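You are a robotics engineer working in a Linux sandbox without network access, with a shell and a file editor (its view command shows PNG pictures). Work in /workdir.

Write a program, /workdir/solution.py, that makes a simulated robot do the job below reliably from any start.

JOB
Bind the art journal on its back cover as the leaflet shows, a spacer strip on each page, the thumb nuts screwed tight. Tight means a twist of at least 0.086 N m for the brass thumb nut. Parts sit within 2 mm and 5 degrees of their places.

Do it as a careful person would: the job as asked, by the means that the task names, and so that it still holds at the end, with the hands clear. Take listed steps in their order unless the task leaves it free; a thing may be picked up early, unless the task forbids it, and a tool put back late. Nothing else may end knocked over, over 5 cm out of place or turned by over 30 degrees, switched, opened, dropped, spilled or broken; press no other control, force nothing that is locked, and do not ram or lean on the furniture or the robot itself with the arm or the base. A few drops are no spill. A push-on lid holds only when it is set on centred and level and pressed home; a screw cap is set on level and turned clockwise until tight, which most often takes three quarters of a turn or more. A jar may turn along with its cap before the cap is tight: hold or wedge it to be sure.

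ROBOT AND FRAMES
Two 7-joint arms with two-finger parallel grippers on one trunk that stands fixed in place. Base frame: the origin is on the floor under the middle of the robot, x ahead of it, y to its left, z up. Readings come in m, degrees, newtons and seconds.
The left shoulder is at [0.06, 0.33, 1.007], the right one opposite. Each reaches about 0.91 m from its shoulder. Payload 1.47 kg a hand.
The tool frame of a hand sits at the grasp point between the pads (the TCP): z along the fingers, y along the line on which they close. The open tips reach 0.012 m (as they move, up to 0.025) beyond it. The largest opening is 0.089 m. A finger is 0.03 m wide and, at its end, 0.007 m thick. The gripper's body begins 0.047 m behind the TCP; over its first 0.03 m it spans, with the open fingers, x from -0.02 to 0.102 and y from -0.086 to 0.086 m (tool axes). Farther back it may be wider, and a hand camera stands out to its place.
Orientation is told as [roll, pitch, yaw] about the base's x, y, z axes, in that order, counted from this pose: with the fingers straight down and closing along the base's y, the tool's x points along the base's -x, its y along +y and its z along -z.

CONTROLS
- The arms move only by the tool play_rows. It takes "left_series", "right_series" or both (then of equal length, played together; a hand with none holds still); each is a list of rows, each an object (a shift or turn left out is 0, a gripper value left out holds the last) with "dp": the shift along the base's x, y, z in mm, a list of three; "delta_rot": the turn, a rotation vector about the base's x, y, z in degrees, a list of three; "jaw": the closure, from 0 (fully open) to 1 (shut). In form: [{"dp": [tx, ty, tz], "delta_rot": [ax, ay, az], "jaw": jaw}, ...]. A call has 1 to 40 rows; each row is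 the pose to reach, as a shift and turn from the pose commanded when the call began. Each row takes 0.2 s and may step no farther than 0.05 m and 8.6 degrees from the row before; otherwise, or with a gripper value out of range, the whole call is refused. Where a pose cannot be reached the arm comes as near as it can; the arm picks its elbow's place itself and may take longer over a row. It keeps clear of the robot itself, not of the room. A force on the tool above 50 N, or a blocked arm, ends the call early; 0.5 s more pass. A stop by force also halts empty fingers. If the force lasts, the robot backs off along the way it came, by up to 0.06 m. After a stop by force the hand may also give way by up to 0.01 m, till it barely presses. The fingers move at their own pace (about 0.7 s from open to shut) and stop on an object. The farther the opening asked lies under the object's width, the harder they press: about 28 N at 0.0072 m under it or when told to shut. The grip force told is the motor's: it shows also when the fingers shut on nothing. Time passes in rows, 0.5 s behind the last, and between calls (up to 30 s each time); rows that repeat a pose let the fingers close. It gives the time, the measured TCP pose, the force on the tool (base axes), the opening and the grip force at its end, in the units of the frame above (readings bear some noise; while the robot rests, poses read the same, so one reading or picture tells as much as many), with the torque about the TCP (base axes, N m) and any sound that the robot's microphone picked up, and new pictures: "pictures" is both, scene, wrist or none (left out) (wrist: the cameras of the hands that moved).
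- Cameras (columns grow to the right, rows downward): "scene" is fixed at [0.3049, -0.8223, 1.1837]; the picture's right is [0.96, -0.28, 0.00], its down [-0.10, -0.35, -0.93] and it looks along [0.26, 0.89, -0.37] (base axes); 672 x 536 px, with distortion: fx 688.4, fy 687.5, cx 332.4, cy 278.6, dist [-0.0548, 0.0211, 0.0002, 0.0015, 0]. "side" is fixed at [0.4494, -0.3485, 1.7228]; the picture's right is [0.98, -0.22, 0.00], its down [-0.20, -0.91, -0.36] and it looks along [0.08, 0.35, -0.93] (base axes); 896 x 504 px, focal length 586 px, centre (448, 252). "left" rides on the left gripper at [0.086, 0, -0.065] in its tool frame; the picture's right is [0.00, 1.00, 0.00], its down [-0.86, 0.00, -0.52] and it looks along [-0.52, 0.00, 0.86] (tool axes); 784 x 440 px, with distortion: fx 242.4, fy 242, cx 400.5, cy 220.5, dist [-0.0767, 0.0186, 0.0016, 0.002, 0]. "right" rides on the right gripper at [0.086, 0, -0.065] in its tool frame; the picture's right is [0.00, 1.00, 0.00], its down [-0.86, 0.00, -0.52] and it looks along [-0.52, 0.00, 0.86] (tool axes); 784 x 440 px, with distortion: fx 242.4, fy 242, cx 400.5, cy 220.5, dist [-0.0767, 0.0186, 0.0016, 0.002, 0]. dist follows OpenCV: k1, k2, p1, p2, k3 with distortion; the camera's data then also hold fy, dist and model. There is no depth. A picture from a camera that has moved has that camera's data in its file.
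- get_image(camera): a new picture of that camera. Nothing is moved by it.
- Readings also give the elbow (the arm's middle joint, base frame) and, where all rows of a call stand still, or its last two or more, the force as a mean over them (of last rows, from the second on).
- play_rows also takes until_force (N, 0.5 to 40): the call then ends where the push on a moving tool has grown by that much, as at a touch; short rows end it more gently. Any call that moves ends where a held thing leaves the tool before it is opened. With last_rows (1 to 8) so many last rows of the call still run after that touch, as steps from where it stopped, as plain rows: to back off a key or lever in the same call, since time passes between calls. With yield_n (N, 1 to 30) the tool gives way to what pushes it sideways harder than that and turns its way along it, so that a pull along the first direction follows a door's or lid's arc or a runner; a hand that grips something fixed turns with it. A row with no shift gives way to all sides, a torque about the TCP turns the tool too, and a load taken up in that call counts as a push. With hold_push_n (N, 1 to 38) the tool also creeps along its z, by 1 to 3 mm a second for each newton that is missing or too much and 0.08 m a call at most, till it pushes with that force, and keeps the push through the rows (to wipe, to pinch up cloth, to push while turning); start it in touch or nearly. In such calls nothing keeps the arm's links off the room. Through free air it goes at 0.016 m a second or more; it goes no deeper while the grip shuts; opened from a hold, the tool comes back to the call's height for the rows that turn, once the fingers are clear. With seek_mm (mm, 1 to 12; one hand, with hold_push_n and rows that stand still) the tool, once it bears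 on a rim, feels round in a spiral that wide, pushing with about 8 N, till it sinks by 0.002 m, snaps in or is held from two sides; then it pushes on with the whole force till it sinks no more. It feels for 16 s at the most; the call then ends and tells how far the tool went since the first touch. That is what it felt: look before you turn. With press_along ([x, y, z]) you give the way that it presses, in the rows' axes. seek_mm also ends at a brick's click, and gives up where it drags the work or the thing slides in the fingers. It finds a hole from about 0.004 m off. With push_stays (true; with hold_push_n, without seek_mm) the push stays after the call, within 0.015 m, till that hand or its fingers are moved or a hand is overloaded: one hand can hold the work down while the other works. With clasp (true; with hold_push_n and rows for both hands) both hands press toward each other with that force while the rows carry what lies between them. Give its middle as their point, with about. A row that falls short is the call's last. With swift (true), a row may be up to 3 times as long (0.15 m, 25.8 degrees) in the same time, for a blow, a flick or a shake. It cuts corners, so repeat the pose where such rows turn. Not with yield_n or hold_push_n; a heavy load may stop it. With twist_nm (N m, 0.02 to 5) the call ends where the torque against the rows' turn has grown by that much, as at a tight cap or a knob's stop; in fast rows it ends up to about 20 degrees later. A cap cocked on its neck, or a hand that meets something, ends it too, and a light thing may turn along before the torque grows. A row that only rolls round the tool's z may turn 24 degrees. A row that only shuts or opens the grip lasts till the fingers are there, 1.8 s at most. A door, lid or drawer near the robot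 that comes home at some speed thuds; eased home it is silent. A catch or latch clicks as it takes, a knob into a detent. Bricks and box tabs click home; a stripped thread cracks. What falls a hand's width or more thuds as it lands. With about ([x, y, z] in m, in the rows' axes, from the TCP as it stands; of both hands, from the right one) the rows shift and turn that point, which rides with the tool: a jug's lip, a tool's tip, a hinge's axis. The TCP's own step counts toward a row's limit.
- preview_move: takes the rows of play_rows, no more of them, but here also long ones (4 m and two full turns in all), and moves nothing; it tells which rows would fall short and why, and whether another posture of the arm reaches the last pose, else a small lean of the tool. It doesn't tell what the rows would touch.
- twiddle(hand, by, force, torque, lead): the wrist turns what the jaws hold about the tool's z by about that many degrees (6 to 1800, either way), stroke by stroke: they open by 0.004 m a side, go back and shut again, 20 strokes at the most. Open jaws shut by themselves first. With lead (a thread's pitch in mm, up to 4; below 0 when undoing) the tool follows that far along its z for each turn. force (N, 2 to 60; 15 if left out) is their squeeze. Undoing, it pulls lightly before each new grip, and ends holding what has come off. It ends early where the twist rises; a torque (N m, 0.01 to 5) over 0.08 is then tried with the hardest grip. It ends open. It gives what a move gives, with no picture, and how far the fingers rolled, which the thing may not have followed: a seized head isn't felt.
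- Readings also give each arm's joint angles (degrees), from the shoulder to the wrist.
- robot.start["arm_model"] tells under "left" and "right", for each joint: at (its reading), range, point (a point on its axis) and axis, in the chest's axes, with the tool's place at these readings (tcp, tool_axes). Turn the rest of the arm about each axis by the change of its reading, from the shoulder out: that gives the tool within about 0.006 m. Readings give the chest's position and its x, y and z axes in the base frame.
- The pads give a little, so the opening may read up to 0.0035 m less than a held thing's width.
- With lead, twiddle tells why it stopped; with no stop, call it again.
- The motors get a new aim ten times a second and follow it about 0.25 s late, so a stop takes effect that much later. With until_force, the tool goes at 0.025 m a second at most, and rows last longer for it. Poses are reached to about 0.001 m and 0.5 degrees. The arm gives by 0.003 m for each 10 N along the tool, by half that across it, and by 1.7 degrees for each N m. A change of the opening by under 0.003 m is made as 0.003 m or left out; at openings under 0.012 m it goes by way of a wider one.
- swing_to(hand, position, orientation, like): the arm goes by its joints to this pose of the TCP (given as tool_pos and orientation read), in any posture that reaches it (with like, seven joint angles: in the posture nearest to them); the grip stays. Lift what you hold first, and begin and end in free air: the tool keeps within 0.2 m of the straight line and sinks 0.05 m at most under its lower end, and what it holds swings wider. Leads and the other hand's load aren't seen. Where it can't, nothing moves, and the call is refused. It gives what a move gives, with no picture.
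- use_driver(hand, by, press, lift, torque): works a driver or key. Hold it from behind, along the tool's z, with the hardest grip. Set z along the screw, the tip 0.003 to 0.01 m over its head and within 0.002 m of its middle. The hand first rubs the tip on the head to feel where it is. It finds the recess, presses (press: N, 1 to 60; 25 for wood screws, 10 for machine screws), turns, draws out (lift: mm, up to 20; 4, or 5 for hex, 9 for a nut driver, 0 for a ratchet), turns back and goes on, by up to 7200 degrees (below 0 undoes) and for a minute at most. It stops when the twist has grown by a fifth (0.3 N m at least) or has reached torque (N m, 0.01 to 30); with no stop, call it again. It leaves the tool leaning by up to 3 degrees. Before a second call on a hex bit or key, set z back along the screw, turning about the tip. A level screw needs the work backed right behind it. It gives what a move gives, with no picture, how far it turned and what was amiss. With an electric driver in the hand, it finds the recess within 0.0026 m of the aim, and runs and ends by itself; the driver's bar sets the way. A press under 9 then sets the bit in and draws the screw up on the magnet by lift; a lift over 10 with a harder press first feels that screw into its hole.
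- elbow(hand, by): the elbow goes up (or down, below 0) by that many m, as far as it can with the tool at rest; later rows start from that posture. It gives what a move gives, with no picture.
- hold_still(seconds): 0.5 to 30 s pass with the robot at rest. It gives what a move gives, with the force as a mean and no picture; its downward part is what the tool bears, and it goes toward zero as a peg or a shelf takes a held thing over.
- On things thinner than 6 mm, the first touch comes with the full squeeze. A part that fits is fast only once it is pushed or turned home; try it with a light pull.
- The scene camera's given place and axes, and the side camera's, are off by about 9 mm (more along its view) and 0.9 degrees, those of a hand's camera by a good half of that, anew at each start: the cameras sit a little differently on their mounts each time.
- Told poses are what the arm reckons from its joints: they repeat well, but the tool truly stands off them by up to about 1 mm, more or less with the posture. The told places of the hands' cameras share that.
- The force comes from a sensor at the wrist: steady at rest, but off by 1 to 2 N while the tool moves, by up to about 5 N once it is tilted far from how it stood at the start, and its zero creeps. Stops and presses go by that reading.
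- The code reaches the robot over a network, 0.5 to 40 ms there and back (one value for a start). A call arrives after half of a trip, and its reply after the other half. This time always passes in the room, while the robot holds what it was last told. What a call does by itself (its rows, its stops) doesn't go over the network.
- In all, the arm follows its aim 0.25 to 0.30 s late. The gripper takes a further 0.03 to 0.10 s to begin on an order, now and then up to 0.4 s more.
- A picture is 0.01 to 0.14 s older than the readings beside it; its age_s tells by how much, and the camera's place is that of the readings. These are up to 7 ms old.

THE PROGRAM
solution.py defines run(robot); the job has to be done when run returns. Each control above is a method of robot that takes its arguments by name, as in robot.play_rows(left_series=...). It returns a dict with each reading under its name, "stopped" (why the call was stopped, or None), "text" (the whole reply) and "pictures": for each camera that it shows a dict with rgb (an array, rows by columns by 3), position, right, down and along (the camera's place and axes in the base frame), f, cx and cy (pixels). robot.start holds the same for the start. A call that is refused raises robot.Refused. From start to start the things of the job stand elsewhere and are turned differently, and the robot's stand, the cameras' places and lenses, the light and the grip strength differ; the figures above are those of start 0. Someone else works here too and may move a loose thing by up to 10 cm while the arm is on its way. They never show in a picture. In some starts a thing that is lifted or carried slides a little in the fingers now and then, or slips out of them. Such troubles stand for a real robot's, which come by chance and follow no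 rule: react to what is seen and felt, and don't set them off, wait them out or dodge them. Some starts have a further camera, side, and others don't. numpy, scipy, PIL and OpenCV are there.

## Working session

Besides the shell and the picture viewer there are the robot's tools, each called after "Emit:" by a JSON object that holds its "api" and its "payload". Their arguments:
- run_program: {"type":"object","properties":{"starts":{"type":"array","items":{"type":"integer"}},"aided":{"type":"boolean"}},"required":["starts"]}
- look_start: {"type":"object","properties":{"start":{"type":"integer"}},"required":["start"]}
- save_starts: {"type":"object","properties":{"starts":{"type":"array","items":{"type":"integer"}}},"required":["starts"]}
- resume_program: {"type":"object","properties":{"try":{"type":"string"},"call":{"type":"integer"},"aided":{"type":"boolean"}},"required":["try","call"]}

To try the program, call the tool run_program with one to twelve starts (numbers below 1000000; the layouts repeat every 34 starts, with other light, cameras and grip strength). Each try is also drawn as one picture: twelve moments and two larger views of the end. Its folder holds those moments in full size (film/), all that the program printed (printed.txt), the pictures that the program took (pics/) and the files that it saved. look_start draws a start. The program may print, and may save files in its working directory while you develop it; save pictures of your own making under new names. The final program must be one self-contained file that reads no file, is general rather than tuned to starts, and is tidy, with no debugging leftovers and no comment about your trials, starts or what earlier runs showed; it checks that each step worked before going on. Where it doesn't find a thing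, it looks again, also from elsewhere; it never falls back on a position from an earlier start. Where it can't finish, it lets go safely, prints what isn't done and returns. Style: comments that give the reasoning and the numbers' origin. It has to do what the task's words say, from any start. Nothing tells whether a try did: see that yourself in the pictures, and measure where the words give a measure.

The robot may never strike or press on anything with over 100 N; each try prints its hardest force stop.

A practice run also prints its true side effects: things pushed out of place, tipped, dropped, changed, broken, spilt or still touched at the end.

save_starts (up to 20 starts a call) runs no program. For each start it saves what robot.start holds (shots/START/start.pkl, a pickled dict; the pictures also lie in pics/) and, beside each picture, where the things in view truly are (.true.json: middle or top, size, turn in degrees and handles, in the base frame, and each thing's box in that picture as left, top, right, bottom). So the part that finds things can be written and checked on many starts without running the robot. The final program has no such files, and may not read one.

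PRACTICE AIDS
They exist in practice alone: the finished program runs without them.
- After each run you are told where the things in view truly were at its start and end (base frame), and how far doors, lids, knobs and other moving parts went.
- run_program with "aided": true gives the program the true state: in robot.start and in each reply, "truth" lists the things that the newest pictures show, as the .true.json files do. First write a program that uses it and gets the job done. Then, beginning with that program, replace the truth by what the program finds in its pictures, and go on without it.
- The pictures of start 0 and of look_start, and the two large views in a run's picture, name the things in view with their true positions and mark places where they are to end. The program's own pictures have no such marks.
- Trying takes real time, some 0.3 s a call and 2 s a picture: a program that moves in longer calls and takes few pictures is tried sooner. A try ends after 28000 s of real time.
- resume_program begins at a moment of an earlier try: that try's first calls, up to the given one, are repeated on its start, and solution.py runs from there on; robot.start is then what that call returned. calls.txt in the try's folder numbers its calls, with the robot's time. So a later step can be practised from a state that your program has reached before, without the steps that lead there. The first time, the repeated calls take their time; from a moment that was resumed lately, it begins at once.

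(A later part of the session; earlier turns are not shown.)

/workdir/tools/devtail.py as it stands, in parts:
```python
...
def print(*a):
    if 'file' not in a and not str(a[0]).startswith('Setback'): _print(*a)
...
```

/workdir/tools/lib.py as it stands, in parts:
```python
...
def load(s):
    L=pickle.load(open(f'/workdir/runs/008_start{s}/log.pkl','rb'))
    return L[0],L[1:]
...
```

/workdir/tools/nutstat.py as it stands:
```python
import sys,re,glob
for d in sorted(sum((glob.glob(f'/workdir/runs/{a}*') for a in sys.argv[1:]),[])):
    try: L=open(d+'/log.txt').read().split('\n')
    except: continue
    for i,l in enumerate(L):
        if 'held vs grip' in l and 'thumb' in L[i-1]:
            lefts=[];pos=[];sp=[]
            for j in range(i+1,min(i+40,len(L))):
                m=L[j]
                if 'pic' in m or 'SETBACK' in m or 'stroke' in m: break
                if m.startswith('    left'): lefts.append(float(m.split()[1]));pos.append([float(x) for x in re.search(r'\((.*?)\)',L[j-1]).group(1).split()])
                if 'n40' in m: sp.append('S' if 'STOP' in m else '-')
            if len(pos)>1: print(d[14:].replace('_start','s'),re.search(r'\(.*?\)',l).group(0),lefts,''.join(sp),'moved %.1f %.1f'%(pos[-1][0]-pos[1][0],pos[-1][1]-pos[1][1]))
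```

Emit:
{"api": "run_program", "payload": {"starts": [147,159,141,144,169,162,152,154,165]}}

```text
start 147: the program ran to its end; ended at 1166 s after 644 calls; force stops 0; side effects: none; picture: runs/022_start147/film.png
truly, at the start (base frame, m): blue page middle [0.642, 0.261, 0.76], turned -90.0 degrees; spacer strip middle [0.628, 0.101, 0.758], turned -90.0 degrees; yellow page middle [0.726, -0.211, 0.76], turned -90.0 degrees; spacer strip middle [0.628, -0.051, 0.758], turned -90.0 degrees; green page middle [0.81, 0.261, 0.76], turned -90.0 degrees; spacer strip middle [0.672, 0.101, 0.758], turned -90.0 degrees; pink page middle [0.726, 0.261, 0.76], turned -90.0 degrees; spacer strip middle [0.672, -0.051, 0.758], turned -90.0 degrees; front cover middle [0.81, -0.211, 0.758], turned -90.0 degrees; cream washer middle [0.642, -0.18, 0.758], turned -90.0 degrees; cream washer middle [0.642, -0.24, 0.758], turned -90.0 degrees; brass thumb nut middle [0.627, -0.147, 0.755], turned -18.0 degrees; brass thumb nut middle [0.704, 0.146, 0.755], turned -48.0 degrees; letter y block middle [0.691, -0.353, 0.762], turned -90.0 degrees; binding board middle [0.726, 0.025, 0.75], turned -90.0 degrees; back cover middle [0.748, 0.025, 0.776], turned -90.0 degrees
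truly, at the end (base frame, m): blue page middle [0.748, 0.025, 0.763], turned -90.0 degrees; spacer strip middle [0.767, 0.024, 0.775], turned -90.0 degrees; yellow page middle [0.748, 0.024, 0.768], turned -90.0 degrees; spacer strip middle [0.767, 0.024, 0.78], turned -90.0 degrees; green page middle [0.748, 0.025, 0.773], turned -90.0 degrees; spacer strip middle [0.767, 0.024, 0.764], turned -90.0 degrees; pink page middle [0.748, 0.024, 0.779], turned -90.0 degrees; spacer strip middle [0.767, 0.024, 0.769], turned -90.0 degrees; front cover middle [0.748, 0.024, 0.783], turned -90.0 degrees; cream washer middle [0.767, -0.018, 0.786], turned -62.0 degrees; cream washer middle [0.767, 0.066, 0.786], turned -124.0 degrees; brass thumb nut middle [0.767, 0.066, 0.793], turned 3.0 degrees; brass thumb nut middle [0.767, -0.018, 0.794], turned 21.0 degrees; letter u block middle [0.691, -0.449, 0.762], turned -90.0 degrees; letter k block middle [0.691, -0.401, 0.762], turned -90.0 degrees; letter y block middle [0.691, -0.353, 0.762], turned -90.0 degrees
The journal is bound.

start 159: the program ran to its end; ended at 1109 s after 592 calls; force stops 0; side effects: none; picture: runs/022_start159/film.png
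truly, at the start (base frame, m): blue page middle [0.642, 0.111, 0.76], turned -90.0 degrees; spacer strip middle [0.628, -0.049, 0.758], turned -90.0 degrees; yellow page middle [0.726, -0.361, 0.76], turned -90.0 degrees; spacer strip middle [0.628, -0.201, 0.758], turned -90.0 degrees; green page middle [0.81, 0.111, 0.76], turned -90.0 degrees; spacer strip middle [0.672, -0.049, 0.758], turned -90.0 degrees; pink page middle [0.726, 0.111, 0.76], turned -90.0 degrees; spacer strip middle [0.672, -0.201, 0.758], turned -90.0 degrees; front cover middle [0.81, -0.361, 0.758], turned -90.0 degrees; cream washer middle [0.642, -0.33, 0.758], turned -90.0 degrees; cream washer middle [0.642, -0.39, 0.758], turned -90.0 degrees; brass thumb nut middle [0.744, -0.249, 0.755], turned 169.0 degrees; brass thumb nut middle [0.706, 0.017, 0.755], turned -150.0 degrees
truly, at the end (base frame, m): blue page middle [0.747, -0.125, 0.763], turned -90.0 degrees; spacer strip middle [0.766, -0.125, 0.78], turned -90.0 degrees; yellow page middle [0.747, -0.125, 0.768], turned -90.0 degrees; spacer strip middle [0.766, -0.125, 0.775], turned -90.0 degrees; green page middle [0.747, -0.125, 0.773], turned -90.0 degrees; spacer strip middle [0.766, -0.125, 0.769], turned -90.0 degrees; pink page middle [0.747, -0.125, 0.779], turned -90.0 degrees; spacer strip middle [0.766, -0.125, 0.764], turned -90.0 degrees; front cover middle [0.747, -0.125, 0.783], turned -90.0 degrees; cream washer middle [0.766, -0.167, 0.786], turned -150.0 degrees; cream washer middle [0.767, -0.083, 0.786], turned -150.0 degrees; brass thumb nut middle [0.766, -0.167, 0.793], turned 98.0 degrees; brass thumb nut middle [0.767, -0.083, 0.793], turned 169.0 degrees; letter y block middle [0.691, -0.503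, 0.762], turned -90.0 degrees; letter k block middle [0.691, -0.551, 0.762], turned -90.0 degrees; letter u block middle [0.691, -0.599, 0.762], turned -90.0 degrees
The journal is bound.

start 141: the program ran to its end; ended at 1108 s after 621 calls; force stops 0; side effects: none; picture: runs/022_start141/film.png
truly, at the start (base frame, m): blue page middle [0.592, 0.111, 0.76], turned -90.0 degrees; spacer strip middle [0.578, -0.049, 0.758], turned -90.0 degrees; yellow page middle [0.676, -0.361, 0.76], turned -90.0 degrees; spacer strip middle [0.578, -0.201, 0.758], turned -90.0 degrees; green page middle [0.76, 0.111, 0.76], turned -90.0 degrees; spacer strip middle [0.622, -0.049, 0.758], turned -90.0 degrees; pink page middle [0.676, 0.111, 0.76], turned -90.0 degrees; spacer strip middle [0.622, -0.201, 0.758], turned -90.0 degrees; front cover middle [0.76, -0.361, 0.758], turned -90.0 degrees; cream washer middle [0.592, -0.33, 0.758], turned -90.0 degrees; cream washer middle [0.592, -0.39, 0.758], turned -90.0 degrees; brass thumb nut middle [0.547, -0.154, 0.746], turned -91.0 degrees; brass thumb nut middle [0.769, -0.147, 0.755], turned -82.0 degrees; binding board middle [0.676, -0.125, 0.75], turned -90.0 degrees; back cover middle [0.698, -0.125, 0.776], turned -90.0 degrees
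truly, at the end (base frame, m): blue page middle [0.698, -0.127, 0.763], turned -90.0 degrees; spacer strip middle [0.718, -0.127, 0.775], turned -90.0 degrees; yellow page middle [0.698, -0.127, 0.769], turned -90.0 degrees; spacer strip middle [0.718, -0.128, 0.78], turned -90.0 degrees; green page middle [0.699, -0.128, 0.774], turned -90.0 degrees; spacer strip middle [0.717, -0.128, 0.769], turned -90.0 degrees; pink page middle [0.699, -0.127, 0.78], turned -90.0 degrees; spacer strip middle [0.717, -0.128, 0.764], turned -90.0 degrees; front cover middle [0.699, -0.128, 0.784], turned -90.0 degrees; cream washer middle [0.718, -0.169, 0.786], turned -91.0 degrees; cream washer middle [0.718, -0.086, 0.786], turned -91.0 degrees; brass thumb nut middle [0.718, -0.086, 0.794], turned 50.0 degrees; brass thumb nut middle [0.718, -0.17, 0.794], turned -127.0 degrees; letter y block middle [0.641, -0.503, 0.762], turned -90.0 degrees; letter k block middle [0.641, -0.551, 0.762], turned -90.0 degrees; letter u block middle [0.641, -0.599, 0.762], turned -90.0 degrees
The journal is bound.

start 144: the program ran to its end; ended at 1052 s after 608 calls; force stops 0; side effects: none; picture: runs/022_start144/film.png
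truly, at the start (base frame, m): blue page middle [0.592, 0.261, 0.76], turned -90.0 degrees; spacer strip middle [0.578, 0.101, 0.758], turned -90.0 degrees; yellow page middle [0.676, -0.211, 0.76], turned -90.0 degrees; spacer strip middle [0.578, -0.051, 0.758], turned -90.0 degrees; green page middle [0.76, 0.261, 0.76], turned -90.0 degrees; spacer strip middle [0.622, 0.101, 0.758], turned -90.0 degrees; pink page middle [0.676, 0.261, 0.76], turned -90.0 degrees; spacer strip middle [0.622, -0.051, 0.758], turned -90.0 degrees; front cover middle [0.76, -0.211, 0.758], turned -90.0 degrees; cream washer middle [0.592, -0.18, 0.758], turned -90.0 degrees; cream washer middle [0.592, -0.24, 0.758], turned -90.0 degrees; brass thumb nut middle [0.545, -0.091, 0.746], turned 12.0 degrees; brass thumb nut middle [0.59, -0.281, 0.755], turned 168.0 degrees; letter y block middle [0.641, -0.353, 0.762], turned -90.0 degrees; binding board middle [0.676, 0.025, 0.75], turned -90.0 degrees; back cover middle [0.698, 0.025, 0.776], turned -90.0 degrees
truly, at the end (base frame, m): blue page middle [0.698, 0.024, 0.763], turned -90.0 degrees; spacer strip middle [0.717, 0.024, 0.775], turned -90.0 degrees; yellow page middle [0.698, 0.025, 0.768], turned -90.0 degrees; spacer strip middle [0.717, 0.025, 0.78], turned -90.0 degrees; green page middle [0.698, 0.025, 0.773], turned -90.0 degrees; spacer strip middle [0.717, 0.024, 0.764], turned -90.0 degrees; pink page middle [0.698, 0.024, 0.779], turned -90.0 degrees; spacer strip middle [0.717, 0.025, 0.769], turned -90.0 degrees; front cover middle [0.698, 0.025, 0.783], turned -90.0 degrees; cream washer middle [0.717, -0.018, 0.786], turned -106.0 degrees; cream washer middle [0.717, 0.067, 0.786], turned -151.0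 degrees; brass thumb nut middle [0.717, -0.017, 0.794], turned 59.0 degrees; brass thumb nut middle [0.717, 0.067, 0.793], turned 74.0 degrees; letter u block middle [0.641, -0.449, 0.762], turned -90.0 degrees; letter k block middle [0.641, -0.401, 0.762], turned -90.0 degrees; letter y block middle [0.641, -0.353, 0.762], turned -90.0 degrees
The journal is bound.

start 169: the program ran to its end; ended at 1002 s after 568 calls; force stops 0; side effects: none; picture: runs/022_start169/film.png
truly, at the start (base frame, m): blue page middle [0.592, 0.211, 0.76], turned -90.0 degrees; spacer strip middle [0.578, 0.051, 0.758], turned -90.0 degrees; yellow page middle [0.676, -0.261, 0.76], turned -90.0 degrees; spacer strip middle [0.578, -0.101, 0.758], turned -90.0 degrees; green page middle [0.76, 0.211, 0.76], turned -90.0 degrees; spacer strip middle [0.622, 0.051, 0.758], turned -90.0 degrees; pink page middle [0.676, 0.211, 0.76], turned -90.0 degrees; spacer strip middle [0.622, -0.101, 0.758], turned -90.0 degrees; front cover middle [0.76, -0.261, 0.758], turned -90.0 degrees; cream washer middle [0.592, -0.23, 0.758], turned -90.0 degrees; cream washer middle [0.592, -0.29, 0.758], turned -90.0 degrees; brass thumb nut middle [0.72, -0.176, 0.755], turned 91.0 degrees; brass thumb nut middle [0.546, -0.183, 0.746], turned 70.0 degrees; binding board middle [0.676, -0.025, 0.75], turned -90.0 degrees; back cover middle [0.698, -0.025, 0.776], turned -90.0 degrees; letter y block middle [0.641, -0.403, 0.762], turned -90.0 degrees
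truly, at the end (base frame, m): blue page middle [0.697, -0.025, 0.763], turned -90.0 degrees; spacer strip middle [0.716, -0.025, 0.775], turned -90.0 degrees; yellow page middle [0.697, -0.025, 0.768], turned -90.0 degrees; spacer strip middle [0.717, -0.025, 0.78], turned -91.0 degrees; green page middle [0.697, -0.025, 0.773], turned -90.0 degrees; spacer strip middle [0.716, -0.025, 0.764], turned -90.0 degrees; pink page middle [0.698, -0.025, 0.779], turned -91.0 degrees; spacer strip middle [0.716, -0.025, 0.769], turned -90.0 degrees; front cover middle [0.698, -0.024, 0.783], turned -91.0 degrees; cream washer middle [0.716, -0.067, 0.786], turned -92.0 degrees; cream washer middle [0.716, 0.017, 0.786], turned -138.0 degrees; brass thumb nut middle [0.716, -0.067, 0.794], turned 107.0 degrees; brass thumb nut middle [0.717, 0.017, 0.794], turned 56.0 degrees; letter u block middle [0.641, -0.499, 0.762], turned -90.0 degrees; letter k block middle [0.641, -0.451, 0.762], turned -90.0 degrees; letter y block middle [0.641, -0.403, 0.762], turned -90.0 degrees
The journal is bound.

start 162: the program ran to its end; ended at 934 s after 525 calls; force stops 0; side effects: none; picture: runs/022_start162/film.png
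truly, at the start (base frame, m): blue page middle [0.542, 0.161, 0.76], turned -90.0 degrees; spacer strip middle [0.528, 0.001, 0.758], turned -90.0 degrees; yellow page middle [0.626, -0.311, 0.76], turned -90.0 degrees; spacer strip middle [0.528, -0.151, 0.758], turned -90.0 degrees; green page middle [0.71, 0.161, 0.76], turned -90.0 degrees; spacer strip middle [0.572, 0.001, 0.758], turned -90.0 degrees; pink page middle [0.626, 0.161, 0.76], turned -90.0 degrees; spacer strip middle [0.572, -0.151, 0.758], turned -90.0 degrees; front cover middle [0.71, -0.311, 0.758], turned -90.0 degrees; cream washer middle [0.542, -0.28, 0.758], turned -90.0 degrees; cream washer middle [0.542, -0.34, 0.758], turned -90.0 degrees; brass thumb nut middle [0.711, -0.181, 0.755], turned -78.0 degrees; brass thumb nut middle [0.523, -0.415, 0.746], turned -30.0 degrees; letter y block middle [0.591, -0.453, 0.762], turned -90.0 degrees; letter k block middle [0.591, -0.501, 0.762], turned -90.0 degrees; letter e block middle [0.646, -0.453, 0.762], turned -90.0 degrees
truly, at the end (base frame, m): blue page middle [0.647, -0.074, 0.763], turned -90.0 degrees; spacer strip middle [0.666, -0.075, 0.775], turned -90.0 degrees; yellow page middle [0.647, -0.074, 0.768], turned -90.0 degrees; spacer strip middle [0.667, -0.074, 0.78], turned -90.0 degrees; green page middle [0.647, -0.074, 0.773], turned -90.0 degrees; spacer strip middle [0.666, -0.074, 0.764], turned -90.0 degrees; pink page middle [0.648, -0.074, 0.779], turned -90.0 degrees; spacer strip middle [0.666, -0.074, 0.769], turned -90.0 degrees; front cover middle [0.648, -0.075, 0.783], turned -90.0 degrees; cream washer middle [0.666, -0.117, 0.786], turned -90.0 degrees; cream washer middle [0.667, -0.033,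 0.786], turned -90.0 degrees; brass thumb nut middle [0.667, -0.117, 0.794], turned -125.0 degrees; brass thumb nut middle [0.667, -0.033, 0.794], turned -25.0 degrees; letter k block middle [0.591, -0.501, 0.762], turned -90.0 degrees; letter y block middle [0.591, -0.453, 0.762], turned -90.0 degrees; letter u block middle [0.591, -0.549, 0.762], turned -90.0 degrees
The journal is bound.

start 152: the program ran to its end; ended at 1094 s after 595 calls; force stops 0; side effects: none; picture: runs/022_start152/film.png
truly, at the start (base frame, m): blue page middle [0.592, 0.261, 0.76], turned -90.0 degrees; spacer strip middle [0.578, 0.101, 0.758], turned -90.0 degrees; yellow page middle [0.676, -0.211, 0.76], turned -90.0 degrees; spacer strip middle [0.578, -0.051, 0.758], turned -90.0 degrees; green page middle [0.76, 0.261, 0.76], turned -90.0 degrees; spacer strip middle [0.622, 0.101, 0.758], turned -90.0 degrees; pink page middle [0.676, 0.261, 0.76], turned -90.0 degrees; spacer strip middle [0.622, -0.051, 0.758], turned -90.0 degrees; front cover middle [0.76, -0.211, 0.758], turned -90.0 degrees; cream washer middle [0.592, -0.18, 0.758], turned -90.0 degrees; cream washer middle [0.592, -0.24, 0.758], turned -90.0 degrees; brass thumb nut middle [0.734, -0.069, 0.755], turned 151.0 degrees; brass thumb nut middle [0.585, -0.31, 0.746], turned 88.0 degrees; letter y block middle [0.641, -0.353, 0.762], turned -90.0 degrees; letter k block middle [0.641, -0.401, 0.762], turned -90.0 degrees; letter e block middle [0.696, -0.353, 0.762], turned -90.0 degrees
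truly, at the end (base frame, m): blue page middle [0.697, 0.024, 0.763], turned -90.0 degrees; spacer strip middle [0.716, 0.024, 0.775], turned -90.0 degrees; yellow page middle [0.697, 0.024, 0.768], turned -90.0 degrees; spacer strip middle [0.716, 0.025, 0.78], turned -90.0 degrees; green page middle [0.697, 0.024, 0.773], turned -90.0 degrees; spacer strip middle [0.717, 0.024, 0.764], turned -90.0 degrees; pink page middle [0.697, 0.024, 0.779], turned -90.0 degrees; spacer strip middle [0.716, 0.024, 0.769], turned -90.0 degrees; front cover middle [0.697, 0.024, 0.783], turned -90.0 degrees; cream washer middle [0.717, -0.018, 0.786], turned -150.0 degrees; cream washer middle [0.716, 0.067, 0.786], turned -150.0 degrees; brass thumb nut middle [0.717, -0.018, 0.794], turned 120.0 degrees; brass thumb nut middle [0.717, 0.066, 0.793], turned 69.0 degrees; letter u block middle [0.641, -0.449, 0.762], turned -90.0 degrees; letter k block middle [0.641, -0.401, 0.762], turned -90.0 degrees; letter y block middle [0.641, -0.353, 0.762], turned -90.0 degrees
The journal is bound.

start 154: the program ran to its end; ended at 1136 s after 615 calls; force stops 0; side effects: none; picture: runs/022_start154/film.png
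truly, at the start (base frame, m): blue page middle [0.592, 0.161, 0.76], turned -90.0 degrees; spacer strip middle [0.578, 0.001, 0.758], turned -90.0 degrees; yellow page middle [0.676, -0.311, 0.76], turned -90.0 degrees; spacer strip middle [0.578, -0.151, 0.758], turned -90.0 degrees; green page middle [0.76, 0.161, 0.76], turned -90.0 degrees; spacer strip middle [0.622, 0.001, 0.758], turned -90.0 degrees; pink page middle [0.676, 0.161, 0.76], turned -90.0 degrees; spacer strip middle [0.622, -0.151, 0.758], turned -90.0 degrees; front cover middle [0.76, -0.311, 0.758], turned -90.0 degrees; cream washer middle [0.592, -0.28, 0.758], turned -90.0 degrees; cream washer middle [0.592, -0.34, 0.758], turned -90.0 degrees; brass thumb nut middle [0.67, 0.013, 0.755], turned 178.0 degrees; brass thumb nut middle [0.575, -0.408, 0.746], turned 165.0 degrees; letter y block middle [0.641, -0.453, 0.762], turned -90.0 degrees; letter k block middle [0.641, -0.501, 0.762], turned -90.0 degrees; binding board middle [0.676, -0.075, 0.75], turned -90.0 degrees
truly, at the end (base frame, m): blue page middle [0.697, -0.075, 0.763], turned -90.0 degrees; spacer strip middle [0.717, -0.076, 0.775], turned -90.0 degrees; yellow page middle [0.698, -0.076, 0.768], turned -90.0 degrees; spacer strip middle [0.717, -0.075, 0.78], turned -90.0 degrees; green page middle [0.698, -0.075, 0.773], turned -90.0 degrees; spacer strip middle [0.717, -0.075, 0.769], turned -90.0 degrees; pink page middle [0.698, -0.076, 0.779], turned -90.0 degrees; spacer strip middle [0.716, -0.076, 0.764], turned -90.0 degrees; front cover middle [0.698, -0.075, 0.783], turned -90.0 degrees; cream washer middle [0.717, -0.117, 0.786], turned -90.0 degrees; cream washer middle [0.717, -0.033, 0.786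], turned -136.0 degrees; brass thumb nut middle [0.717, -0.118, 0.793], turned 165.0 degrees; brass thumb nut middle [0.717, -0.034, 0.793], turned 166.0 degrees; letter k block middle [0.641, -0.501, 0.762], turned -90.0 degrees; letter y block middle [0.641, -0.453, 0.762], turned -90.0 degrees; letter u block middle [0.641, -0.549, 0.762], turned -90.0 degrees
The journal is bound.

start 165: the program ran to its end; ended at 951 s after 521 calls; force stops 0; side effects: none; picture: runs/022_start165/film.png
truly, at the start (base frame, m): blue page middle [0.592, 0.211, 0.76], turned -90.0 degrees; spacer strip middle [0.578, 0.051, 0.758], turned -90.0 degrees; yellow page middle [0.676, -0.261, 0.76], turned -90.0 degrees; spacer strip middle [0.578, -0.101, 0.758], turned -90.0 degrees; green page middle [0.76, 0.211, 0.76], turned -90.0 degrees; spacer strip middle [0.622, 0.051, 0.758], turned -90.0 degrees; pink page middle [0.676, 0.211, 0.76], turned -90.0 degrees; spacer strip middle [0.622, -0.101, 0.758], turned -90.0 degrees; front cover middle [0.76, -0.261, 0.758], turned -90.0 degrees; cream washer middle [0.592, -0.23, 0.758], turned -90.0 degrees; cream washer middle [0.592, -0.29, 0.758], turned -90.0 degrees; brass thumb nut middle [0.829, 0.259, 0.746], turned 87.0 degrees; brass thumb nut middle [0.762, -0.019, 0.755], turned -14.0 degrees; letter y block middle [0.641, -0.403, 0.762], turned -90.0 degrees; letter k block middle [0.641, -0.451, 0.762], turned -90.0 degrees; letter e block middle [0.696, -0.403, 0.762], turned -90.0 degrees
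truly, at the end (base frame, m): blue page middle [0.698, -0.025, 0.763], turned -89.0 degrees; spacer strip middle [0.717, -0.024, 0.775], turned -89.0 degrees; yellow page middle [0.698, -0.025, 0.768], turned -89.0 degrees; spacer strip middle [0.717, -0.024, 0.78], turned -89.0 degrees; green page middle [0.698, -0.025, 0.773], turned -89.0 degrees; spacer strip middle [0.717, -0.024, 0.764], turned -89.0 degrees; pink page middle [0.698, -0.024, 0.779], turned -89.0 degrees; spacer strip middle [0.717, -0.025, 0.769], turned -89.0 degrees; front cover middle [0.698, -0.024, 0.783], turned -89.0 degrees; cream washer middle [0.717, -0.066, 0.786], turned -91.0 degrees; cream washer middle [0.716, 0.018, 0.786], turned -134.0 degrees; brass thumb nut middle [0.716, 0.018, 0.794], turned 53.0 degrees; brass thumb nut middle [0.717, -0.066, 0.794], turned 18.0 degrees; letter u block middle [0.641, -0.499, 0.762], turned -90.0 degrees; letter k block middle [0.641, -0.451, 0.762], turned -90.0 degrees; letter y block middle [0.641, -0.403, 0.762], turned -90.0 degrees
The journal is bound.
```

```bash
cd /workdir; for d in runs/022_*; do echo "=== $d"; grep -E '^(!!|GAVE|TIME|END|    ASTRAY|    RIGHT|    SLIDE|    PRESSED|Trace)' $d/log.txt | cut -c1-150; done
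```

```text
=== runs/022_start141
!! SETBACK the right arm was stopped: stopped in row 7 (right hand): the held thing left the tool; the commanded pose is now the measured one
    ASTRAY thumb nut (604.5 -122.5 762.9) yaw 0.0 tip (-0.0 -0.0)
!! SETBACK the thumb nut cannot be brought to the book yet
    ASTRAY thumb nut (592.5 102.2 758.4) yaw -82.9 tip (-86.1 -0.3)
!! SETBACK the thumb nut cannot be brought to the book yet
    ASTRAY thumb nut (594.2 120.5 748.8) yaw -0.0 tip (0.0 0.0)
!! SETBACK the right arm was stopped: stopped in row 2 (right hand): the held thing left the tool; the commanded pose is now the measured one
    ASTRAY thumb nut (595.2 120.6 748.6) yaw -0.0 tip (0.0 0.0)
END cpu 62 wall 3123
=== runs/022_start144
!! SETBACK the green page did not go over the posts
END cpu 48 wall 3244
=== runs/022_start147
    SLIDE (-0 40) cpu 37 ('left', '(808.8 188.1 786.4) yaw 0.0 tip (32.0 0.0)', np.False_, 186)
    SLIDE (-80 -0) cpu 59 ('right', '(843.0 -215.9 786.8) yaw 0.0 tip (32.0 0.0)', np.False_, 77)
!! SETBACK the front cover had to be pushed clear
    ASTRAY front cover (798.7 -210.3 758.1) yaw 87.8 tip (0.0 -0.7)
!! SETBACK the front cover lies otherwise than it did
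END cpu 79 wall 3354
=== runs/022_start152
!! SETBACK the nut did not go onto its post
    ASTRAY thumb nut (675.7 -210.8 762.8) yaw 0.0 tip (0.0 0.0)
!! SETBACK the thumb nut cannot be brought to the book yet
    ASTRAY thumb nut (594.0 253.3 757.8) yaw -95.6 tip (-89.7 0.1)
!! SETBACK the thumb nut cannot be brought to the book yet
    ASTRAY thumb nut (592.9 267.0 749.0) yaw 0.0 tip (-0.0 -0.0)
END cpu 56 wall 2894
=== runs/022_start154
!! SETBACK the nut did not go onto its post
    ASTRAY thumb nut (592.1 161.4 761.1) yaw -0.0 tip (-0.0 -0.0)
!! SETBACK the thumb nut cannot be brought to the book yet
    ASTRAY thumb nut (590.9 168.8 758.0) yaw 84.1 tip (-86.1 0.3)
!! SETBACK the thumb nut cannot be brought to the book yet
    ASTRAY thumb nut (592.1 167.0 749.0) yaw 0.0 tip (-0.0 -0.0)
END cpu 61 wall 2985
=== runs/022_start159
    SLIDE (-0 40) cpu 34 ('left', '(809.9 39.6 786.6) yaw 0.1 tip (32.0 0.0)', np.False_, 231)
!! SETBACK the green page had to be pushed clear
    ASTRAY green page (809.2 144.8 757.2) yaw -89.0 tip (0.2 -0.5)
    SLIDE (-12 -0) cpu 52 ('left', '(845.1 163.2 780.8) yaw 1.0 tip (24.0 0.0)', np.False_, 154)
    SLIDE (-40 -0) cpu 72 ('right', '(848.2 -359.4 780.5) yaw 0.2 tip (24.0 0.0)', np.False_, 54)
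!! SETBACK the front cover had to be pushed clear
    ASTRAY front cover (767.1 -360.7 753.0) yaw -89.9 tip (-0.0 8.3)
!! SETBACK the front cover cannot be brought to the book yet
!! SETBACK the front cover lies otherwise than it did
END cpu 94 wall 3088
=== runs/022_start162
END cpu 48 wall 2812
=== runs/022_start165
END cpu 46 wall 2718
=== runs/022_start169
!! SETBACK the left arm was stopped: stopped in row 3 (left hand): the held thing left the tool; the commanded pose is now the measured one
    ASTRAY thumb nut (543.6 -174.4 740.5) yaw 0.0 tip (0.0 -0.0)
END cpu 51 wall 2846
```

```bash
cd /workdir; for d in runs/022_*; do echo "=== $d"; grep -E 'twist=0.18' $d/log.txt | cut -c1-140; done; python3 tools/nutstat.py 022 | cut -c1-200 | head -40
```

```text
=== runs/022_start141
  #434 t726 r n8 twist=0.18 (716.0 -169.6 816.7) F(0.3 0.4 0.2) Tz-0.03 w17.9 STOP the torque grew by the a 
  #617 t1101 r n8 twist=0.18 (717.4 -85.2 816.6) F(0.3 0.6 0.4) Tz0.07 w17.5  
=== runs/022_start144
  #486 t809 r n8 twist=0.18 (716.2 -17.0 818.9) F(0.2 0.4 -0.2) Tz0.00 w17.6 STOP the torque grew by the a 
  #604 t1045 r n8 twist=0.18 (714.3 68.6 820.3) F(0.9 -0.2 -0.2) Tz0.14 w17.6  
=== runs/022_start147
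  #534 t934 l n8 twist=0.18 (763.2 -15.5 816.2) F(1.0 0.1 0.0) Tz-0.05 w17.7 STOP the torque grew by the a 
  #640 t1159 l n8 twist=0.18 (763.6 65.6 816.6) F(-0.7 0.6 0.4) Tz-0.02 w17.7 STOP the torque grew by the a 
=== runs/022_start152
  #426 t707 r n8 twist=0.18 (715.4 -19.2 817.9) F(-0.9 -0.2 0.2) Tz-0.01 w17.6 STOP the torque grew by the a 
  #591 t1088 l n8 twist=0.18 (716.7 67.0 816.5) F(-0.2 0.5 -0.2) Tz-0.08 w17.6 STOP the torque grew by the a 
=== runs/022_start154
  #428 t726 r n8 twist=0.18 (716.6 -116.8 817.7) F(0.1 0.4 0.0) Tz-0.06 w17.5 STOP the torque grew by the a 
  #611 t1130 r n8 twist=0.18 (716.6 -33.5 817.2) F(-0.1 0.6 1.0) Tz-0.04 w17.5 STOP the torque grew by the a 
=== runs/022_start159
  #486 t886 r n8 twist=0.18 (765.2 -167.7 816.1) F(0.1 -0.4 0.8) Tz0.03 w17.6 STOP the torque grew by the a 
  #588 t1103 r n8 twist=0.18 (764.1 -81.0 816.0) F(0.8 -0.2 0.9) Tz-0.03 w17.6 STOP the torque grew by the a 
=== runs/022_start162
  #447 t733 r n8 twist=0.18 (666.9 -116.9 816.9) F(1.4 1.0 0.8) Tz-0.13 w17.3 STOP the torque grew by the a 
  #521 t927 r n8 twist=0.18 (667.3 -32.7 816.6) F(0.0 -0.3 0.7) Tz0.01 w17.3  
=== runs/022_start165
  #426 t725 r n8 twist=0.18 (716.8 -66.4 817.5) F(-0.2 -0.1 -0.2) Tz0.00 w17.6 STOP the torque grew by the a 
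  #517 t942 l n8 twist=0.18 (715.8 17.0 816.7) F(-0.5 0.8 1.3) Tz-0.05 w17.6 STOP the torque grew by the a 
=== runs/022_start169
  #440 t729 r n8 twist=0.18 (716.8 -67.3 816.8) F(-0.1 0.0 1.2) Tz-0.04 w17.5 STOP the torque grew by the a 
  #564 t995 l n8 twist=0.18 (715.5 16.6 818.3) F(-0.1 0.5 -0.3) Tz0.04 w18.0  
```

```bash
cd /workdir; python3 - <<'EOF'
import json,glob
for s in range(34):
    T={}
    for f in glob.glob(f'shots/{s}/pics/*.true.json')+glob.glob(f'shots/{s}/*.true.json'):
        j=json.load(open(f)); L=j if isinstance(j,list) else [v for v in j.values() if isinstance(v,list)][0]
        for t in L:
            if isinstance(t,dict) and 'nut' in t.get('name',''): T[tuple(round(c,3) for c in t['centre'][:2])]=(t.get('tilt'),t.get('foot_top_z'))
    print(s,T)
EOF
grep -n -B42 'did not go onto' runs/022_start152/log.txt | cut -c1-180
```

```text
0 {(0.717, -0.012): (0, [0.749, 0.761]), (0.572, -0.326): (0, [0.749, 0.761])}
1 {(0.702, 0.076): (0, [0.749, 0.761]), (0.708, -0.028): (0, [0.749, 0.761])}
2 {(0.686, 0.139): (0, [0.749, 0.761]), (0.799, -0.252): (0, [0.74, 0.752])}
3 {(0.707, 0.055): (0, [0.749, 0.761]), (0.698, -0.089): (0, [0.749, 0.761])}
4 {(0.702, -0.005): (0, [0.749, 0.761]), (0.698, 0.12): (0, [0.749, 0.761])}
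5 {(0.547, -0.154): (0, [0.74, 0.752]), (0.769, -0.147): (0, [0.749, 0.761])}
6 {(0.706, -0.143): (0, [0.749, 0.761]), (0.698, -0.19): (0, [0.749, 0.761])}
7 {(0.683, 0.006): (0, [0.749, 0.761]), (0.642, -0.213): (0, [0.749, 0.761])}
8 {(0.545, -0.091): (0, [0.74, 0.752]), (0.59, -0.281): (0, [0.749, 0.761])}
9 {(0.765, -0.147): (0, [0.749, 0.761]), (0.674, 0.035): (0, [0.749, 0.761])}
10 {(0.708, 0.066): (0, [0.749, 0.761]), (0.69, 0.098): (0, [0.749, 0.761])}
11 {(0.627, -0.147): (0, [0.749, 0.761]), (0.704, 0.146): (0, [0.749, 0.761])}
12 {(0.664, 0.077): (0, [0.749, 0.761]), (0.732, 0.082): (0, [0.749, 0.761])}
13 {(0.605, 0.063): (0, [0.749, 0.761]), (0.676, -0.129): (0, [0.749, 0.761])}
14 {(0.704, 0.115): (0, [0.749, 0.761]), (0.674, 0.181): (0, [0.749, 0.761])}
15 {(0.72, 0.047): (0, [0.749, 0.761]), (0.708, -0.111): (0, [0.749, 0.761])}
16 {(0.734, -0.069): (0, [0.749, 0.761]), (0.585, -0.31): (180, [0.74, 0.752])}
17 {(0.672, -0.163): (0, [0.749, 0.761]), (0.838, -0.35): (0, [0.74, 0.752])}
18 {(0.67, 0.013): (0, [0.749, 0.761]), (0.575, -0.408): (180, [0.74, 0.752])}
19 {(0.756, -0.005): (0, [0.749, 0.761]), (0.764, -0.058): (0, [0.749, 0.761])}
20 {(0.76, 0.002): (0, [0.749, 0.761]), (0.73, 0.127): (0, [0.749, 0.761])}
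21 {(0.668, 0.069): (0, [0.749, 0.761]), (0.721, 0.016): (0, [0.749, 0.761])}
22 {(0.611, 0.184): (0, [0.749, 0.761]), (0.723, -0.01): (0, [0.749, 0.761])}
23 {(0.744, -0.249): (0, [0.749, 0.761]), (0.706, 0.017): (0, [0.749, 0.761])}
24 {(0.704, 0.224): (0, [0.749, 0.761]), (0.575, -0.083): (0, [0.749, 0.761])}
25 {(0.751, 0.023): (0, [0.749, 0.761]), (0.6, -0.282): (0, [0.749, 0.761])}
26 {(0.711, -0.181): (0, [0.749, 0.761]), (0.523, -0.415): (0, [0.74, 0.752])}
27 {(0.707, -0.068): (0, [0.749, 0.761]), (0.702, 0.041): (0, [0.749, 0.761])}
28 {(0.72, 0.036): (0, [0.749, 0.761]), (0.796, -0.261): (0, [0.74, 0.752])}
29 {(0.829, 0.259): (0, [0.74, 0.752]), (0.762, -0.019): (0, [0.749, 0.761])}
30 {(0.607, -0.171): (0, [0.749, 0.761]), (0.614, 0.031): (0, [0.749, 0.761])}
31 {(0.828, 0.143): (0, [0.74, 0.752]), (0.68, -0.25): (0, [0.749, 0.761])}
32 {(0.717, 0.1): (0, [0.749, 0.761]), (0.693, -0.105): (0, [0.749, 0.761])}
33 {(0.72, -0.176): (0, [0.749, 0.761]), (0.546, -0.183): (0, [0.74, 0.752])}
533-DONE thumb nut 12
534-== thumb nut (585.0 -308.9 743.5) yaw -90.1 tip (0.0 0.0) right roll 16 pitch 0 off 0 c29 facing -150 cpu 44 wall 2081
535-  #428 t711 r n2  (715.7 -19.0 841.3) F(-1.0 -0.3 -0.2) Tz0.01 w27.5  
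536-  #429 t712 r n3  (712.3 62.4 840.4) F(-0.4 -0.5 -0.2) Tz0.01 w88.3  
537-  #431 pic 78 right
538-  #432 t716 r n10  (688.5 14.9 827.7) F(-0.6 -0.2 0.1) Tz0.04 w88.3  
539-  #434 pic 79 right
540-    fit front cover 2 (697.0 24.7 782.6) yaw -90.2 tip (0.1 -0.8) sup (0.76 0.66 0.40 0.95) b0.12 
541-    book True (697.0 24.7 758.4) yaw -90.2 tip (0.0 0.0) 
542-  #435 t718 r n1  (688.8 13.6 837.8) F(-0.7 -0.3 -0.1) Tz0.04 w88.3  
543-  #436 t722 r n17  (587.0 -312.9 841.1) F(-0.7 0.1 -0.2) Tz0.02 w25.3  
544-  #438 pic 80 right
545-    fit thumb nut 1 (584.6 -309.9 743.5) yaw -90.0 tip (0.0 0.0) sup (1.00 1.00 0.84 0.84) b-0.01 
546-    fit thumb nut 1 (584.7 -310.0 743.2) yaw -90.0 tip (0.0 0.0) sup (1.00 1.00 0.84 0.84) b-0.01 
547-  #439 t724 r n3  (587.9 -314.8 799.9) F(-0.7 0.1 0.3) Tz0.02 w25.3  
548-  #441 pic 81 right
549-    fit thumb nut 2 (584.9 -309.9 743.3) yaw -90.0 tip (0.0 0.0) sup (1.00 0.98 0.82 0.76) b-0.02 
550-    fit thumb nut 2 (584.9 -309.9 743.2) yaw -90.0 tip (0.0 0.0) sup (1.00 0.97 0.82 0.76) b-0.02 
551-  #442 t730 r n20 until=3 (587.4 -314.9 770.4) F(-0.6 -0.5 0.1) Tz0.02 w25.3  
552-    left -0.5
553-  #443 t731 r n2  (587.5 -314.7 771.4) F(-0.6 -0.3 0.1) Tz0.02 w17.9  
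554-  #444 t732 r n2  (587.3 -314.8 797.8) F(-0.5 -0.2 -0.6) Tz0.02 w17.9  
555-  #445 t737 r n20  (713.2 61.4 840.9) F(-0.6 -0.6 -0.2) Tz0.02 w17.9  
556-  #446 t738 r n2  (718.3 58.3 831.0) F(-0.9 -0.1 -0.3) Tz-0.01 w17.9  
557-  #447 t739 r n10 until=3 (718.6 59.1 826.5) F(-0.4 0.0 0.2) Tz0.01 w17.9 STOP the force on the tool ch 
558-    left 10.0
559-  #448 t740 r n1  (718.5 58.9 829.1) F(-0.8 -0.1 -0.3) Tz0.00 w17.9  
560-  #449 t741 r n1  (712.3 61.6 829.1) F(-0.3 -0.2 0.1) Tz0.04 w17.9  
561-  #450 t743 r n9 until=3 (713.5 62.3 826.4) F(-1.0 0.2 0.6) Tz0.00 w17.9 STOP the force on the tool ch 
562-    left 9.9
563-  #451 t751 r n40 until=9 (712.5 61.9 826.3) F(-1.4 -0.4 3.0) Tz0.02 w17.9  
564-  #452 t753 r n7 until=3 (712.9 61.8 826.4) F(-1.3 0.3 1.3) Tz0.02 w17.9 STOP the force on the tool ch 
565-    left 9.9
566-  #453 t761 r n40 until=9 (712.5 62.5 826.3) F(-1.7 0.6 2.9) Tz0.00 w17.9  
567-  #454 t763 r n7 until=3 (712.8 62.3 826.3) F(-1.5 0.3 1.8) Tz0.01 w17.9 STOP the force on the tool ch 
568-    left 9.8
569-  #455 t771 r n40 until=9 (712.4 62.0 826.3) F(-0.9 -0.4 3.0) Tz0.03 w17.9  
570-  #456 t773 r n7 until=3 (713.1 61.8 826.4) F(-1.3 0.5 1.7) Tz0.02 w17.9 STOP the force on the tool ch 
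571-    left 9.9
572-  #457 t781 r n40 until=9 (713.8 61.4 826.4) F(-1.1 -0.2 3.1) Tz0.02 w17.9  
573-  #458 t783 r n7 until=3 (714.0 61.3 826.4) F(-1.2 0.1 1.6) Tz0.01 w17.9 STOP the force on the tool ch 
574-    left 9.9
575:!! SETBACK the nut did not go onto its post
```

```bash
cd /workdir; grep -n -B42 'did not go onto' runs/022_start154/log.txt | cut -c1-180
```

```text
539-DONE thumb nut 12
540-== thumb nut (575.0 -407.1 743.8) yaw -89.9 tip (0.0 0.0) right roll 4 pitch 0 off 0 c8 facing -180 cpu 46 wall 2105
541-  #430 t730 r n2  (716.1 -116.8 837.9) F(-0.2 0.1 0.3) Tz0.00 w28.1  
542-  #431 t734 r n16  (715.9 -32.3 838.8) F(-0.2 0.0 0.1) Tz0.00 w88.9  
543-  #433 pic 80 right
544-  #434 t737 r n9  (698.1 -74.1 827.6) F(-0.4 -0.1 0.0) Tz-0.01 w88.9  
545-  #436 pic 81 right
546-    fit front cover 2 (697.6 -74.3 782.3) yaw -89.8 tip (0.0 0.2) sup (0.79 0.57 0.89 0.98) b-0.15 
547-    book True (697.6 -74.3 758.1) yaw -89.8 tip (0.0 0.0) 
548-  #437 t739 r n1  (698.1 -74.7 837.2) F(-0.3 0.2 -0.1) Tz0.00 w88.9  
549-  #438 t742 r n12  (574.6 -407.3 838.2) F(-0.3 0.1 0.5) Tz0.00 w24.7  
550-  #440 pic 82 right
551-    fit thumb nut 1 (574.9 -408.1 743.6) yaw -89.9 tip (0.0 -0.0) sup (1.00 0.68 0.91 0.89) b-0.03 
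552-    fit thumb nut 1 (574.8 -408.3 743.3) yaw -89.9 tip (0.0 -0.0) sup (1.00 0.68 0.83 0.89) b-0.03 
553-  #441 t744 r n2  (575.3 -409.6 800.3) F(-0.3 0.1 0.3) Tz-0.01 w24.7  
554-  #443 pic 83 right
555-    fit thumb nut 2 (574.9 -408.7 742.2) yaw -89.9 tip (0.0 -0.0) sup (1.00 0.73 0.89 0.76) b-0.03 
556-    fit thumb nut 2 (574.9 -408.8 742.1) yaw -89.9 tip (0.0 -0.0) sup (1.00 0.73 0.89 0.76) b-0.02 
557-  #444 t750 r n21 until=3 (575.2 -409.1 769.5) F(-0.3 0.2 0.4) Tz-0.01 w24.7  
558-    left -0.1
559-  #445 t751 r n2  (575.2 -409.1 769.4) F(-0.2 0.0 0.3) Tz-0.01 w17.1  
560-  #446 t752 r n2  (575.3 -409.2 797.3) F(-0.2 0.2 0.1) Tz0.00 w17.1  
561-  #447 t757 r n21  (716.5 -32.6 840.1) F(-0.3 0.4 0.5) Tz-0.01 w17.1  
562-  #448 t758 r n2  (720.8 -35.7 830.0) F(-0.1 0.3 0.0) Tz0.00 w17.1  
563-  #449 t760 r n10 until=3 (720.9 -35.2 824.8) F(-0.1 0.2 0.8) Tz0.00 w17.1 STOP the force on the tool ch 
564-    left 9.5
565-  #450 t761 r n1  (720.7 -35.0 828.1) F(-0.2 0.1 0.0) Tz0.00 w17.1  
566-  #451 t761 r n1  (716.2 -33.5 826.9) F(-0.3 -0.1 -0.1) Tz0.00 w17.1  
567-  #452 t763 r n9 until=3 (716.5 -33.1 824.7) F(-0.4 0.1 0.6) Tz0.00 w17.1 STOP the force on the tool ch 
568-    left 9.4
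569-  #453 t772 r n40 until=9 (715.6 -32.6 824.6) F(-1.0 -0.1 3.3) Tz0.00 w17.1  
570-  #454 t773 r n6 until=3 (716.5 -32.7 824.5) F(-0.9 0.6 1.8) Tz0.00 w17.1 STOP the force on the tool ch 
571-    left 9.2
572-  #455 t781 r n40 until=9 (716.2 -32.5 824.5) F(-1.0 -0.1 3.6) Tz0.00 w17.1  
573-  #456 t783 r n6 until=3 (716.0 -32.5 824.5) F(-1.1 0.6 2.0) Tz0.00 w17.1 STOP the force on the tool ch 
574-    left 9.2
575-  #457 t791 r n40 until=9 (716.3 -32.2 824.5) F(-1.2 0.2 3.8) Tz0.00 w17.1  
576-  #458 t793 r n6 until=3 (716.0 -32.2 824.5) F(-0.9 0.7 2.4) Tz-0.01 w17.1 STOP the force on the tool ch 
577-    left 9.2
578-  #459 t801 r n40 until=9 (716.1 -33.0 824.5) F(-0.7 -0.1 3.6) Tz0.00 w17.1  
579-  #460 t802 r n6 until=3 (716.4 -32.9 824.5) F(-0.8 0.3 2.5) Tz0.00 w17.1 STOP the force on the tool ch 
580-    left 9.2
581:!! SETBACK the nut did not go onto its post
```

```bash
cd /workdir; for s in 159 147; do echo "=== $s"; grep -E '^(==|!!|    ASTRAY|    LAID|    SLIDE)' runs/022_start$s/log.txt | grep -v 'strip\|washer\|nut\|blue\|yellow\|pink' | cut -c1-170; done; grep -n -B16 'front cover lies otherwise' runs/022_start159/log.txt | cut -c1-170
```

```text
=== 159
== green page (810.0 112.1 756.8) yaw -89.9 tip (0.0 0.0) None cpu 23 wall 473
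== green page (810.0 112.1 756.8) yaw -89.9 tip (0.0 0.0) None cpu 23 wall 473
    SLIDE (-0 40) cpu 34 ('left', '(809.9 39.6 786.6) yaw 0.1 tip (32.0 0.0)', np.False_, 231)
!! SETBACK the green page had to be pushed clear
    ASTRAY green page (809.2 144.8 757.2) yaw -89.0 tip (0.2 -0.5)
== green page (809.2 144.8 757.2) yaw -89.0 tip (0.2 -0.5) None cpu 40 wall 563
== green page (809.2 144.8 757.2) yaw -89.0 tip (0.2 -0.5) left roll 20 pitch -7 off -45 c127 facing 0 cpu 41 wall 564
    SLIDE (-12 -0) cpu 52 ('left', '(845.1 163.2 780.8) yaw 1.0 tip (24.0 0.0)', np.False_, 154)
    LAID (642.1 111.6 757.1) yaw -89.9 tip (0.0 0.0) False
== green page (642.1 111.6 757.1) yaw -89.9 tip (0.0 0.0) right roll 8 pitch 0 off 0 c21 facing -180 cpu 52 wall 651
== front cover (810.5 -359.7 756.6) yaw -89.8 tip (0.0 0.0) None cpu 61 wall 904
== front cover (810.5 -359.7 756.6) yaw -89.8 tip (0.0 0.0) right roll -4 pitch 7 off -0 c135 facing -180 cpu 62 wall 905
    SLIDE (-40 -0) cpu 72 ('right', '(848.2 -359.4 780.5) yaw 0.2 tip (24.0 0.0)', np.False_, 54)
!! SETBACK the front cover had to be pushed clear
    ASTRAY front cover (767.1 -360.7 753.0) yaw -89.9 tip (-0.0 8.3)
== front cover (767.1 -360.7 753.0) yaw -89.9 tip (-0.0 8.3) right roll 8 pitch 0 off -0 c76 facing -180 cpu 79 wall 972
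    LAID (642.1 111.6 757.1) yaw 90.1 tip (0.0 0.0) False
== front cover (642.1 111.6 757.1) yaw 90.1 tip (0.0 0.0) None cpu 79 wall 1054
!! SETBACK the front cover cannot be brought to the book yet
== front cover (642.1 111.6 757.1) yaw 90.1 tip (0.0 0.0) None cpu 79 wall 1054
== front cover (642.1 111.6 757.1) yaw 90.1 tip (0.0 0.0) left roll 0 pitch 0 off -0 c11 facing -180 cpu 81 wall 1056
!! SETBACK the front cover lies otherwise than it did
== front cover (642.3 112.0 755.8) yaw -89.6 tip (0.0 0.1) right roll 8 pitch 0 off 0 c21 facing -180 cpu 81 wall 1076
=== 147
== green page (809.0 260.6 756.6) yaw -90.0 tip (0.0 0.0) None cpu 24 wall 549
== green page (809.0 260.6 756.6) yaw -90.0 tip (0.0 0.0) left roll 0 pitch -7 off -30 c186 facing 0 cpu 25 wall 551
    SLIDE (-0 40) cpu 37 ('left', '(808.8 188.1 786.4) yaw 0.0 tip (32.0 0.0)', np.False_, 186)
    LAID (641.0 260.7 757.1) yaw -90.0 tip (0.0 0.0) False
== green page (641.0 260.7 757.1) yaw -90.0 tip (0.0 0.0) left roll 20 pitch 0 off -10 c43 facing 0 cpu 37 wall 649
== front cover (809.3 -210.3 758.0) yaw -90.0 tip (0.0 0.0) None cpu 45 wall 1048
== front cover (809.3 -210.3 758.0) yaw -90.0 tip (0.0 0.0) right roll 20 pitch 7 off -45 c200 facing -180 cpu 46 wall 1049
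    SLIDE (-80 -0) cpu 59 ('right', '(843.0 -215.9 786.8) yaw 0.0 tip (32.0 0.0)', np.False_, 77)
!! SETBACK the front cover had to be pushed clear
    ASTRAY front cover (798.7 -210.3 758.1) yaw 87.8 tip (0.0 -0.7)
== front cover (798.7 -210.3 758.1) yaw -92.2 tip (-0.0 0.7) None cpu 63 wall 1203
== front cover (798.7 -210.3 758.1) yaw -92.2 tip (-0.0 0.7) right roll 36 pitch 4 off -10 c116 facing -180 cpu 64 wall 1204
    LAID (641.0 260.7 757.1) yaw 90.0 tip (0.0 0.0) False
== front cover (641.0 260.7 757.1) yaw 90.0 tip (0.0 0.0) left roll 24 pitch 0 off 0 c50 facing 0 cpu 65 wall 1325
!! SETBACK the front cover lies otherwise than it did
== front cover (640.5 259.5 756.2) yaw -90.5 tip (-0.2 -0.0) left roll 20 pitch 0 off -10 c44 facing 0 cpu 66 wall 1369
403-  #303 t530 r n25  (642.3 109.8 836.0) F(-0.5 -0.9 0.7) Tz-0.01 w57.6  
404-  #304 t538 r n40 until=3 (642.0 110.5 779.3) F(-0.8 -0.6 1.6) Tz-0.01 w57.6 STOP the force on the tool ch 
405-    left 13.3
406-  #305 t539 r n2  (642.0 110.4 779.2) F(-0.7 -0.8 0.9) Tz-0.01 w65.2  
407-    LAID (642.1 111.6 757.1) yaw 90.1 tip (0.0 0.0) False
408-== front cover (642.1 111.6 757.1) yaw 90.1 tip (0.0 0.0) None cpu 79 wall 1054
409-!! SETBACK the front cover cannot be brought to the book yet
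410-== front cover (642.1 111.6 757.1) yaw 90.1 tip (0.0 0.0) None cpu 79 wall 1054
411-== front cover (642.1 111.6 757.1) yaw 90.1 tip (0.0 0.0) left roll 0 pitch 0 off -0 c11 facing -180 cpu 81 wall 1056
412-  #306 t543 r n4  (641.9 110.6 832.7) F(-0.6 -1.1 1.3) Tz0.00 w65.2  
413-  #307 t547 r n16  (510.1 -489.9 1007.6) F(-0.4 -0.3 0.8) Tz0.00 w88.8  
414-  #308 t547 r n1  (509.5 -489.7 1007.6) F(0.0 -0.3 0.4) Tz0.01 w88.8  
415-  #309 t550 l n11  (642.6 112.0 831.7) F(-0.1 -0.3 0.3) Tz0.02 w64.4  
416-  #311 pic 67 left
417-    fit front cover 1 (642.3 112.0 755.8) yaw 90.4 tip (-0.0 -0.1) sup (0.98 0.98 0.99 0.95) b-0.04 
418-    fit front cover 1 (642.3 112.0 755.8) yaw 90.4 tip (-0.0 -0.1) sup (0.98 0.98 0.99 0.96) b-0.04 
419:!! SETBACK the front cover lies otherwise than it did
```

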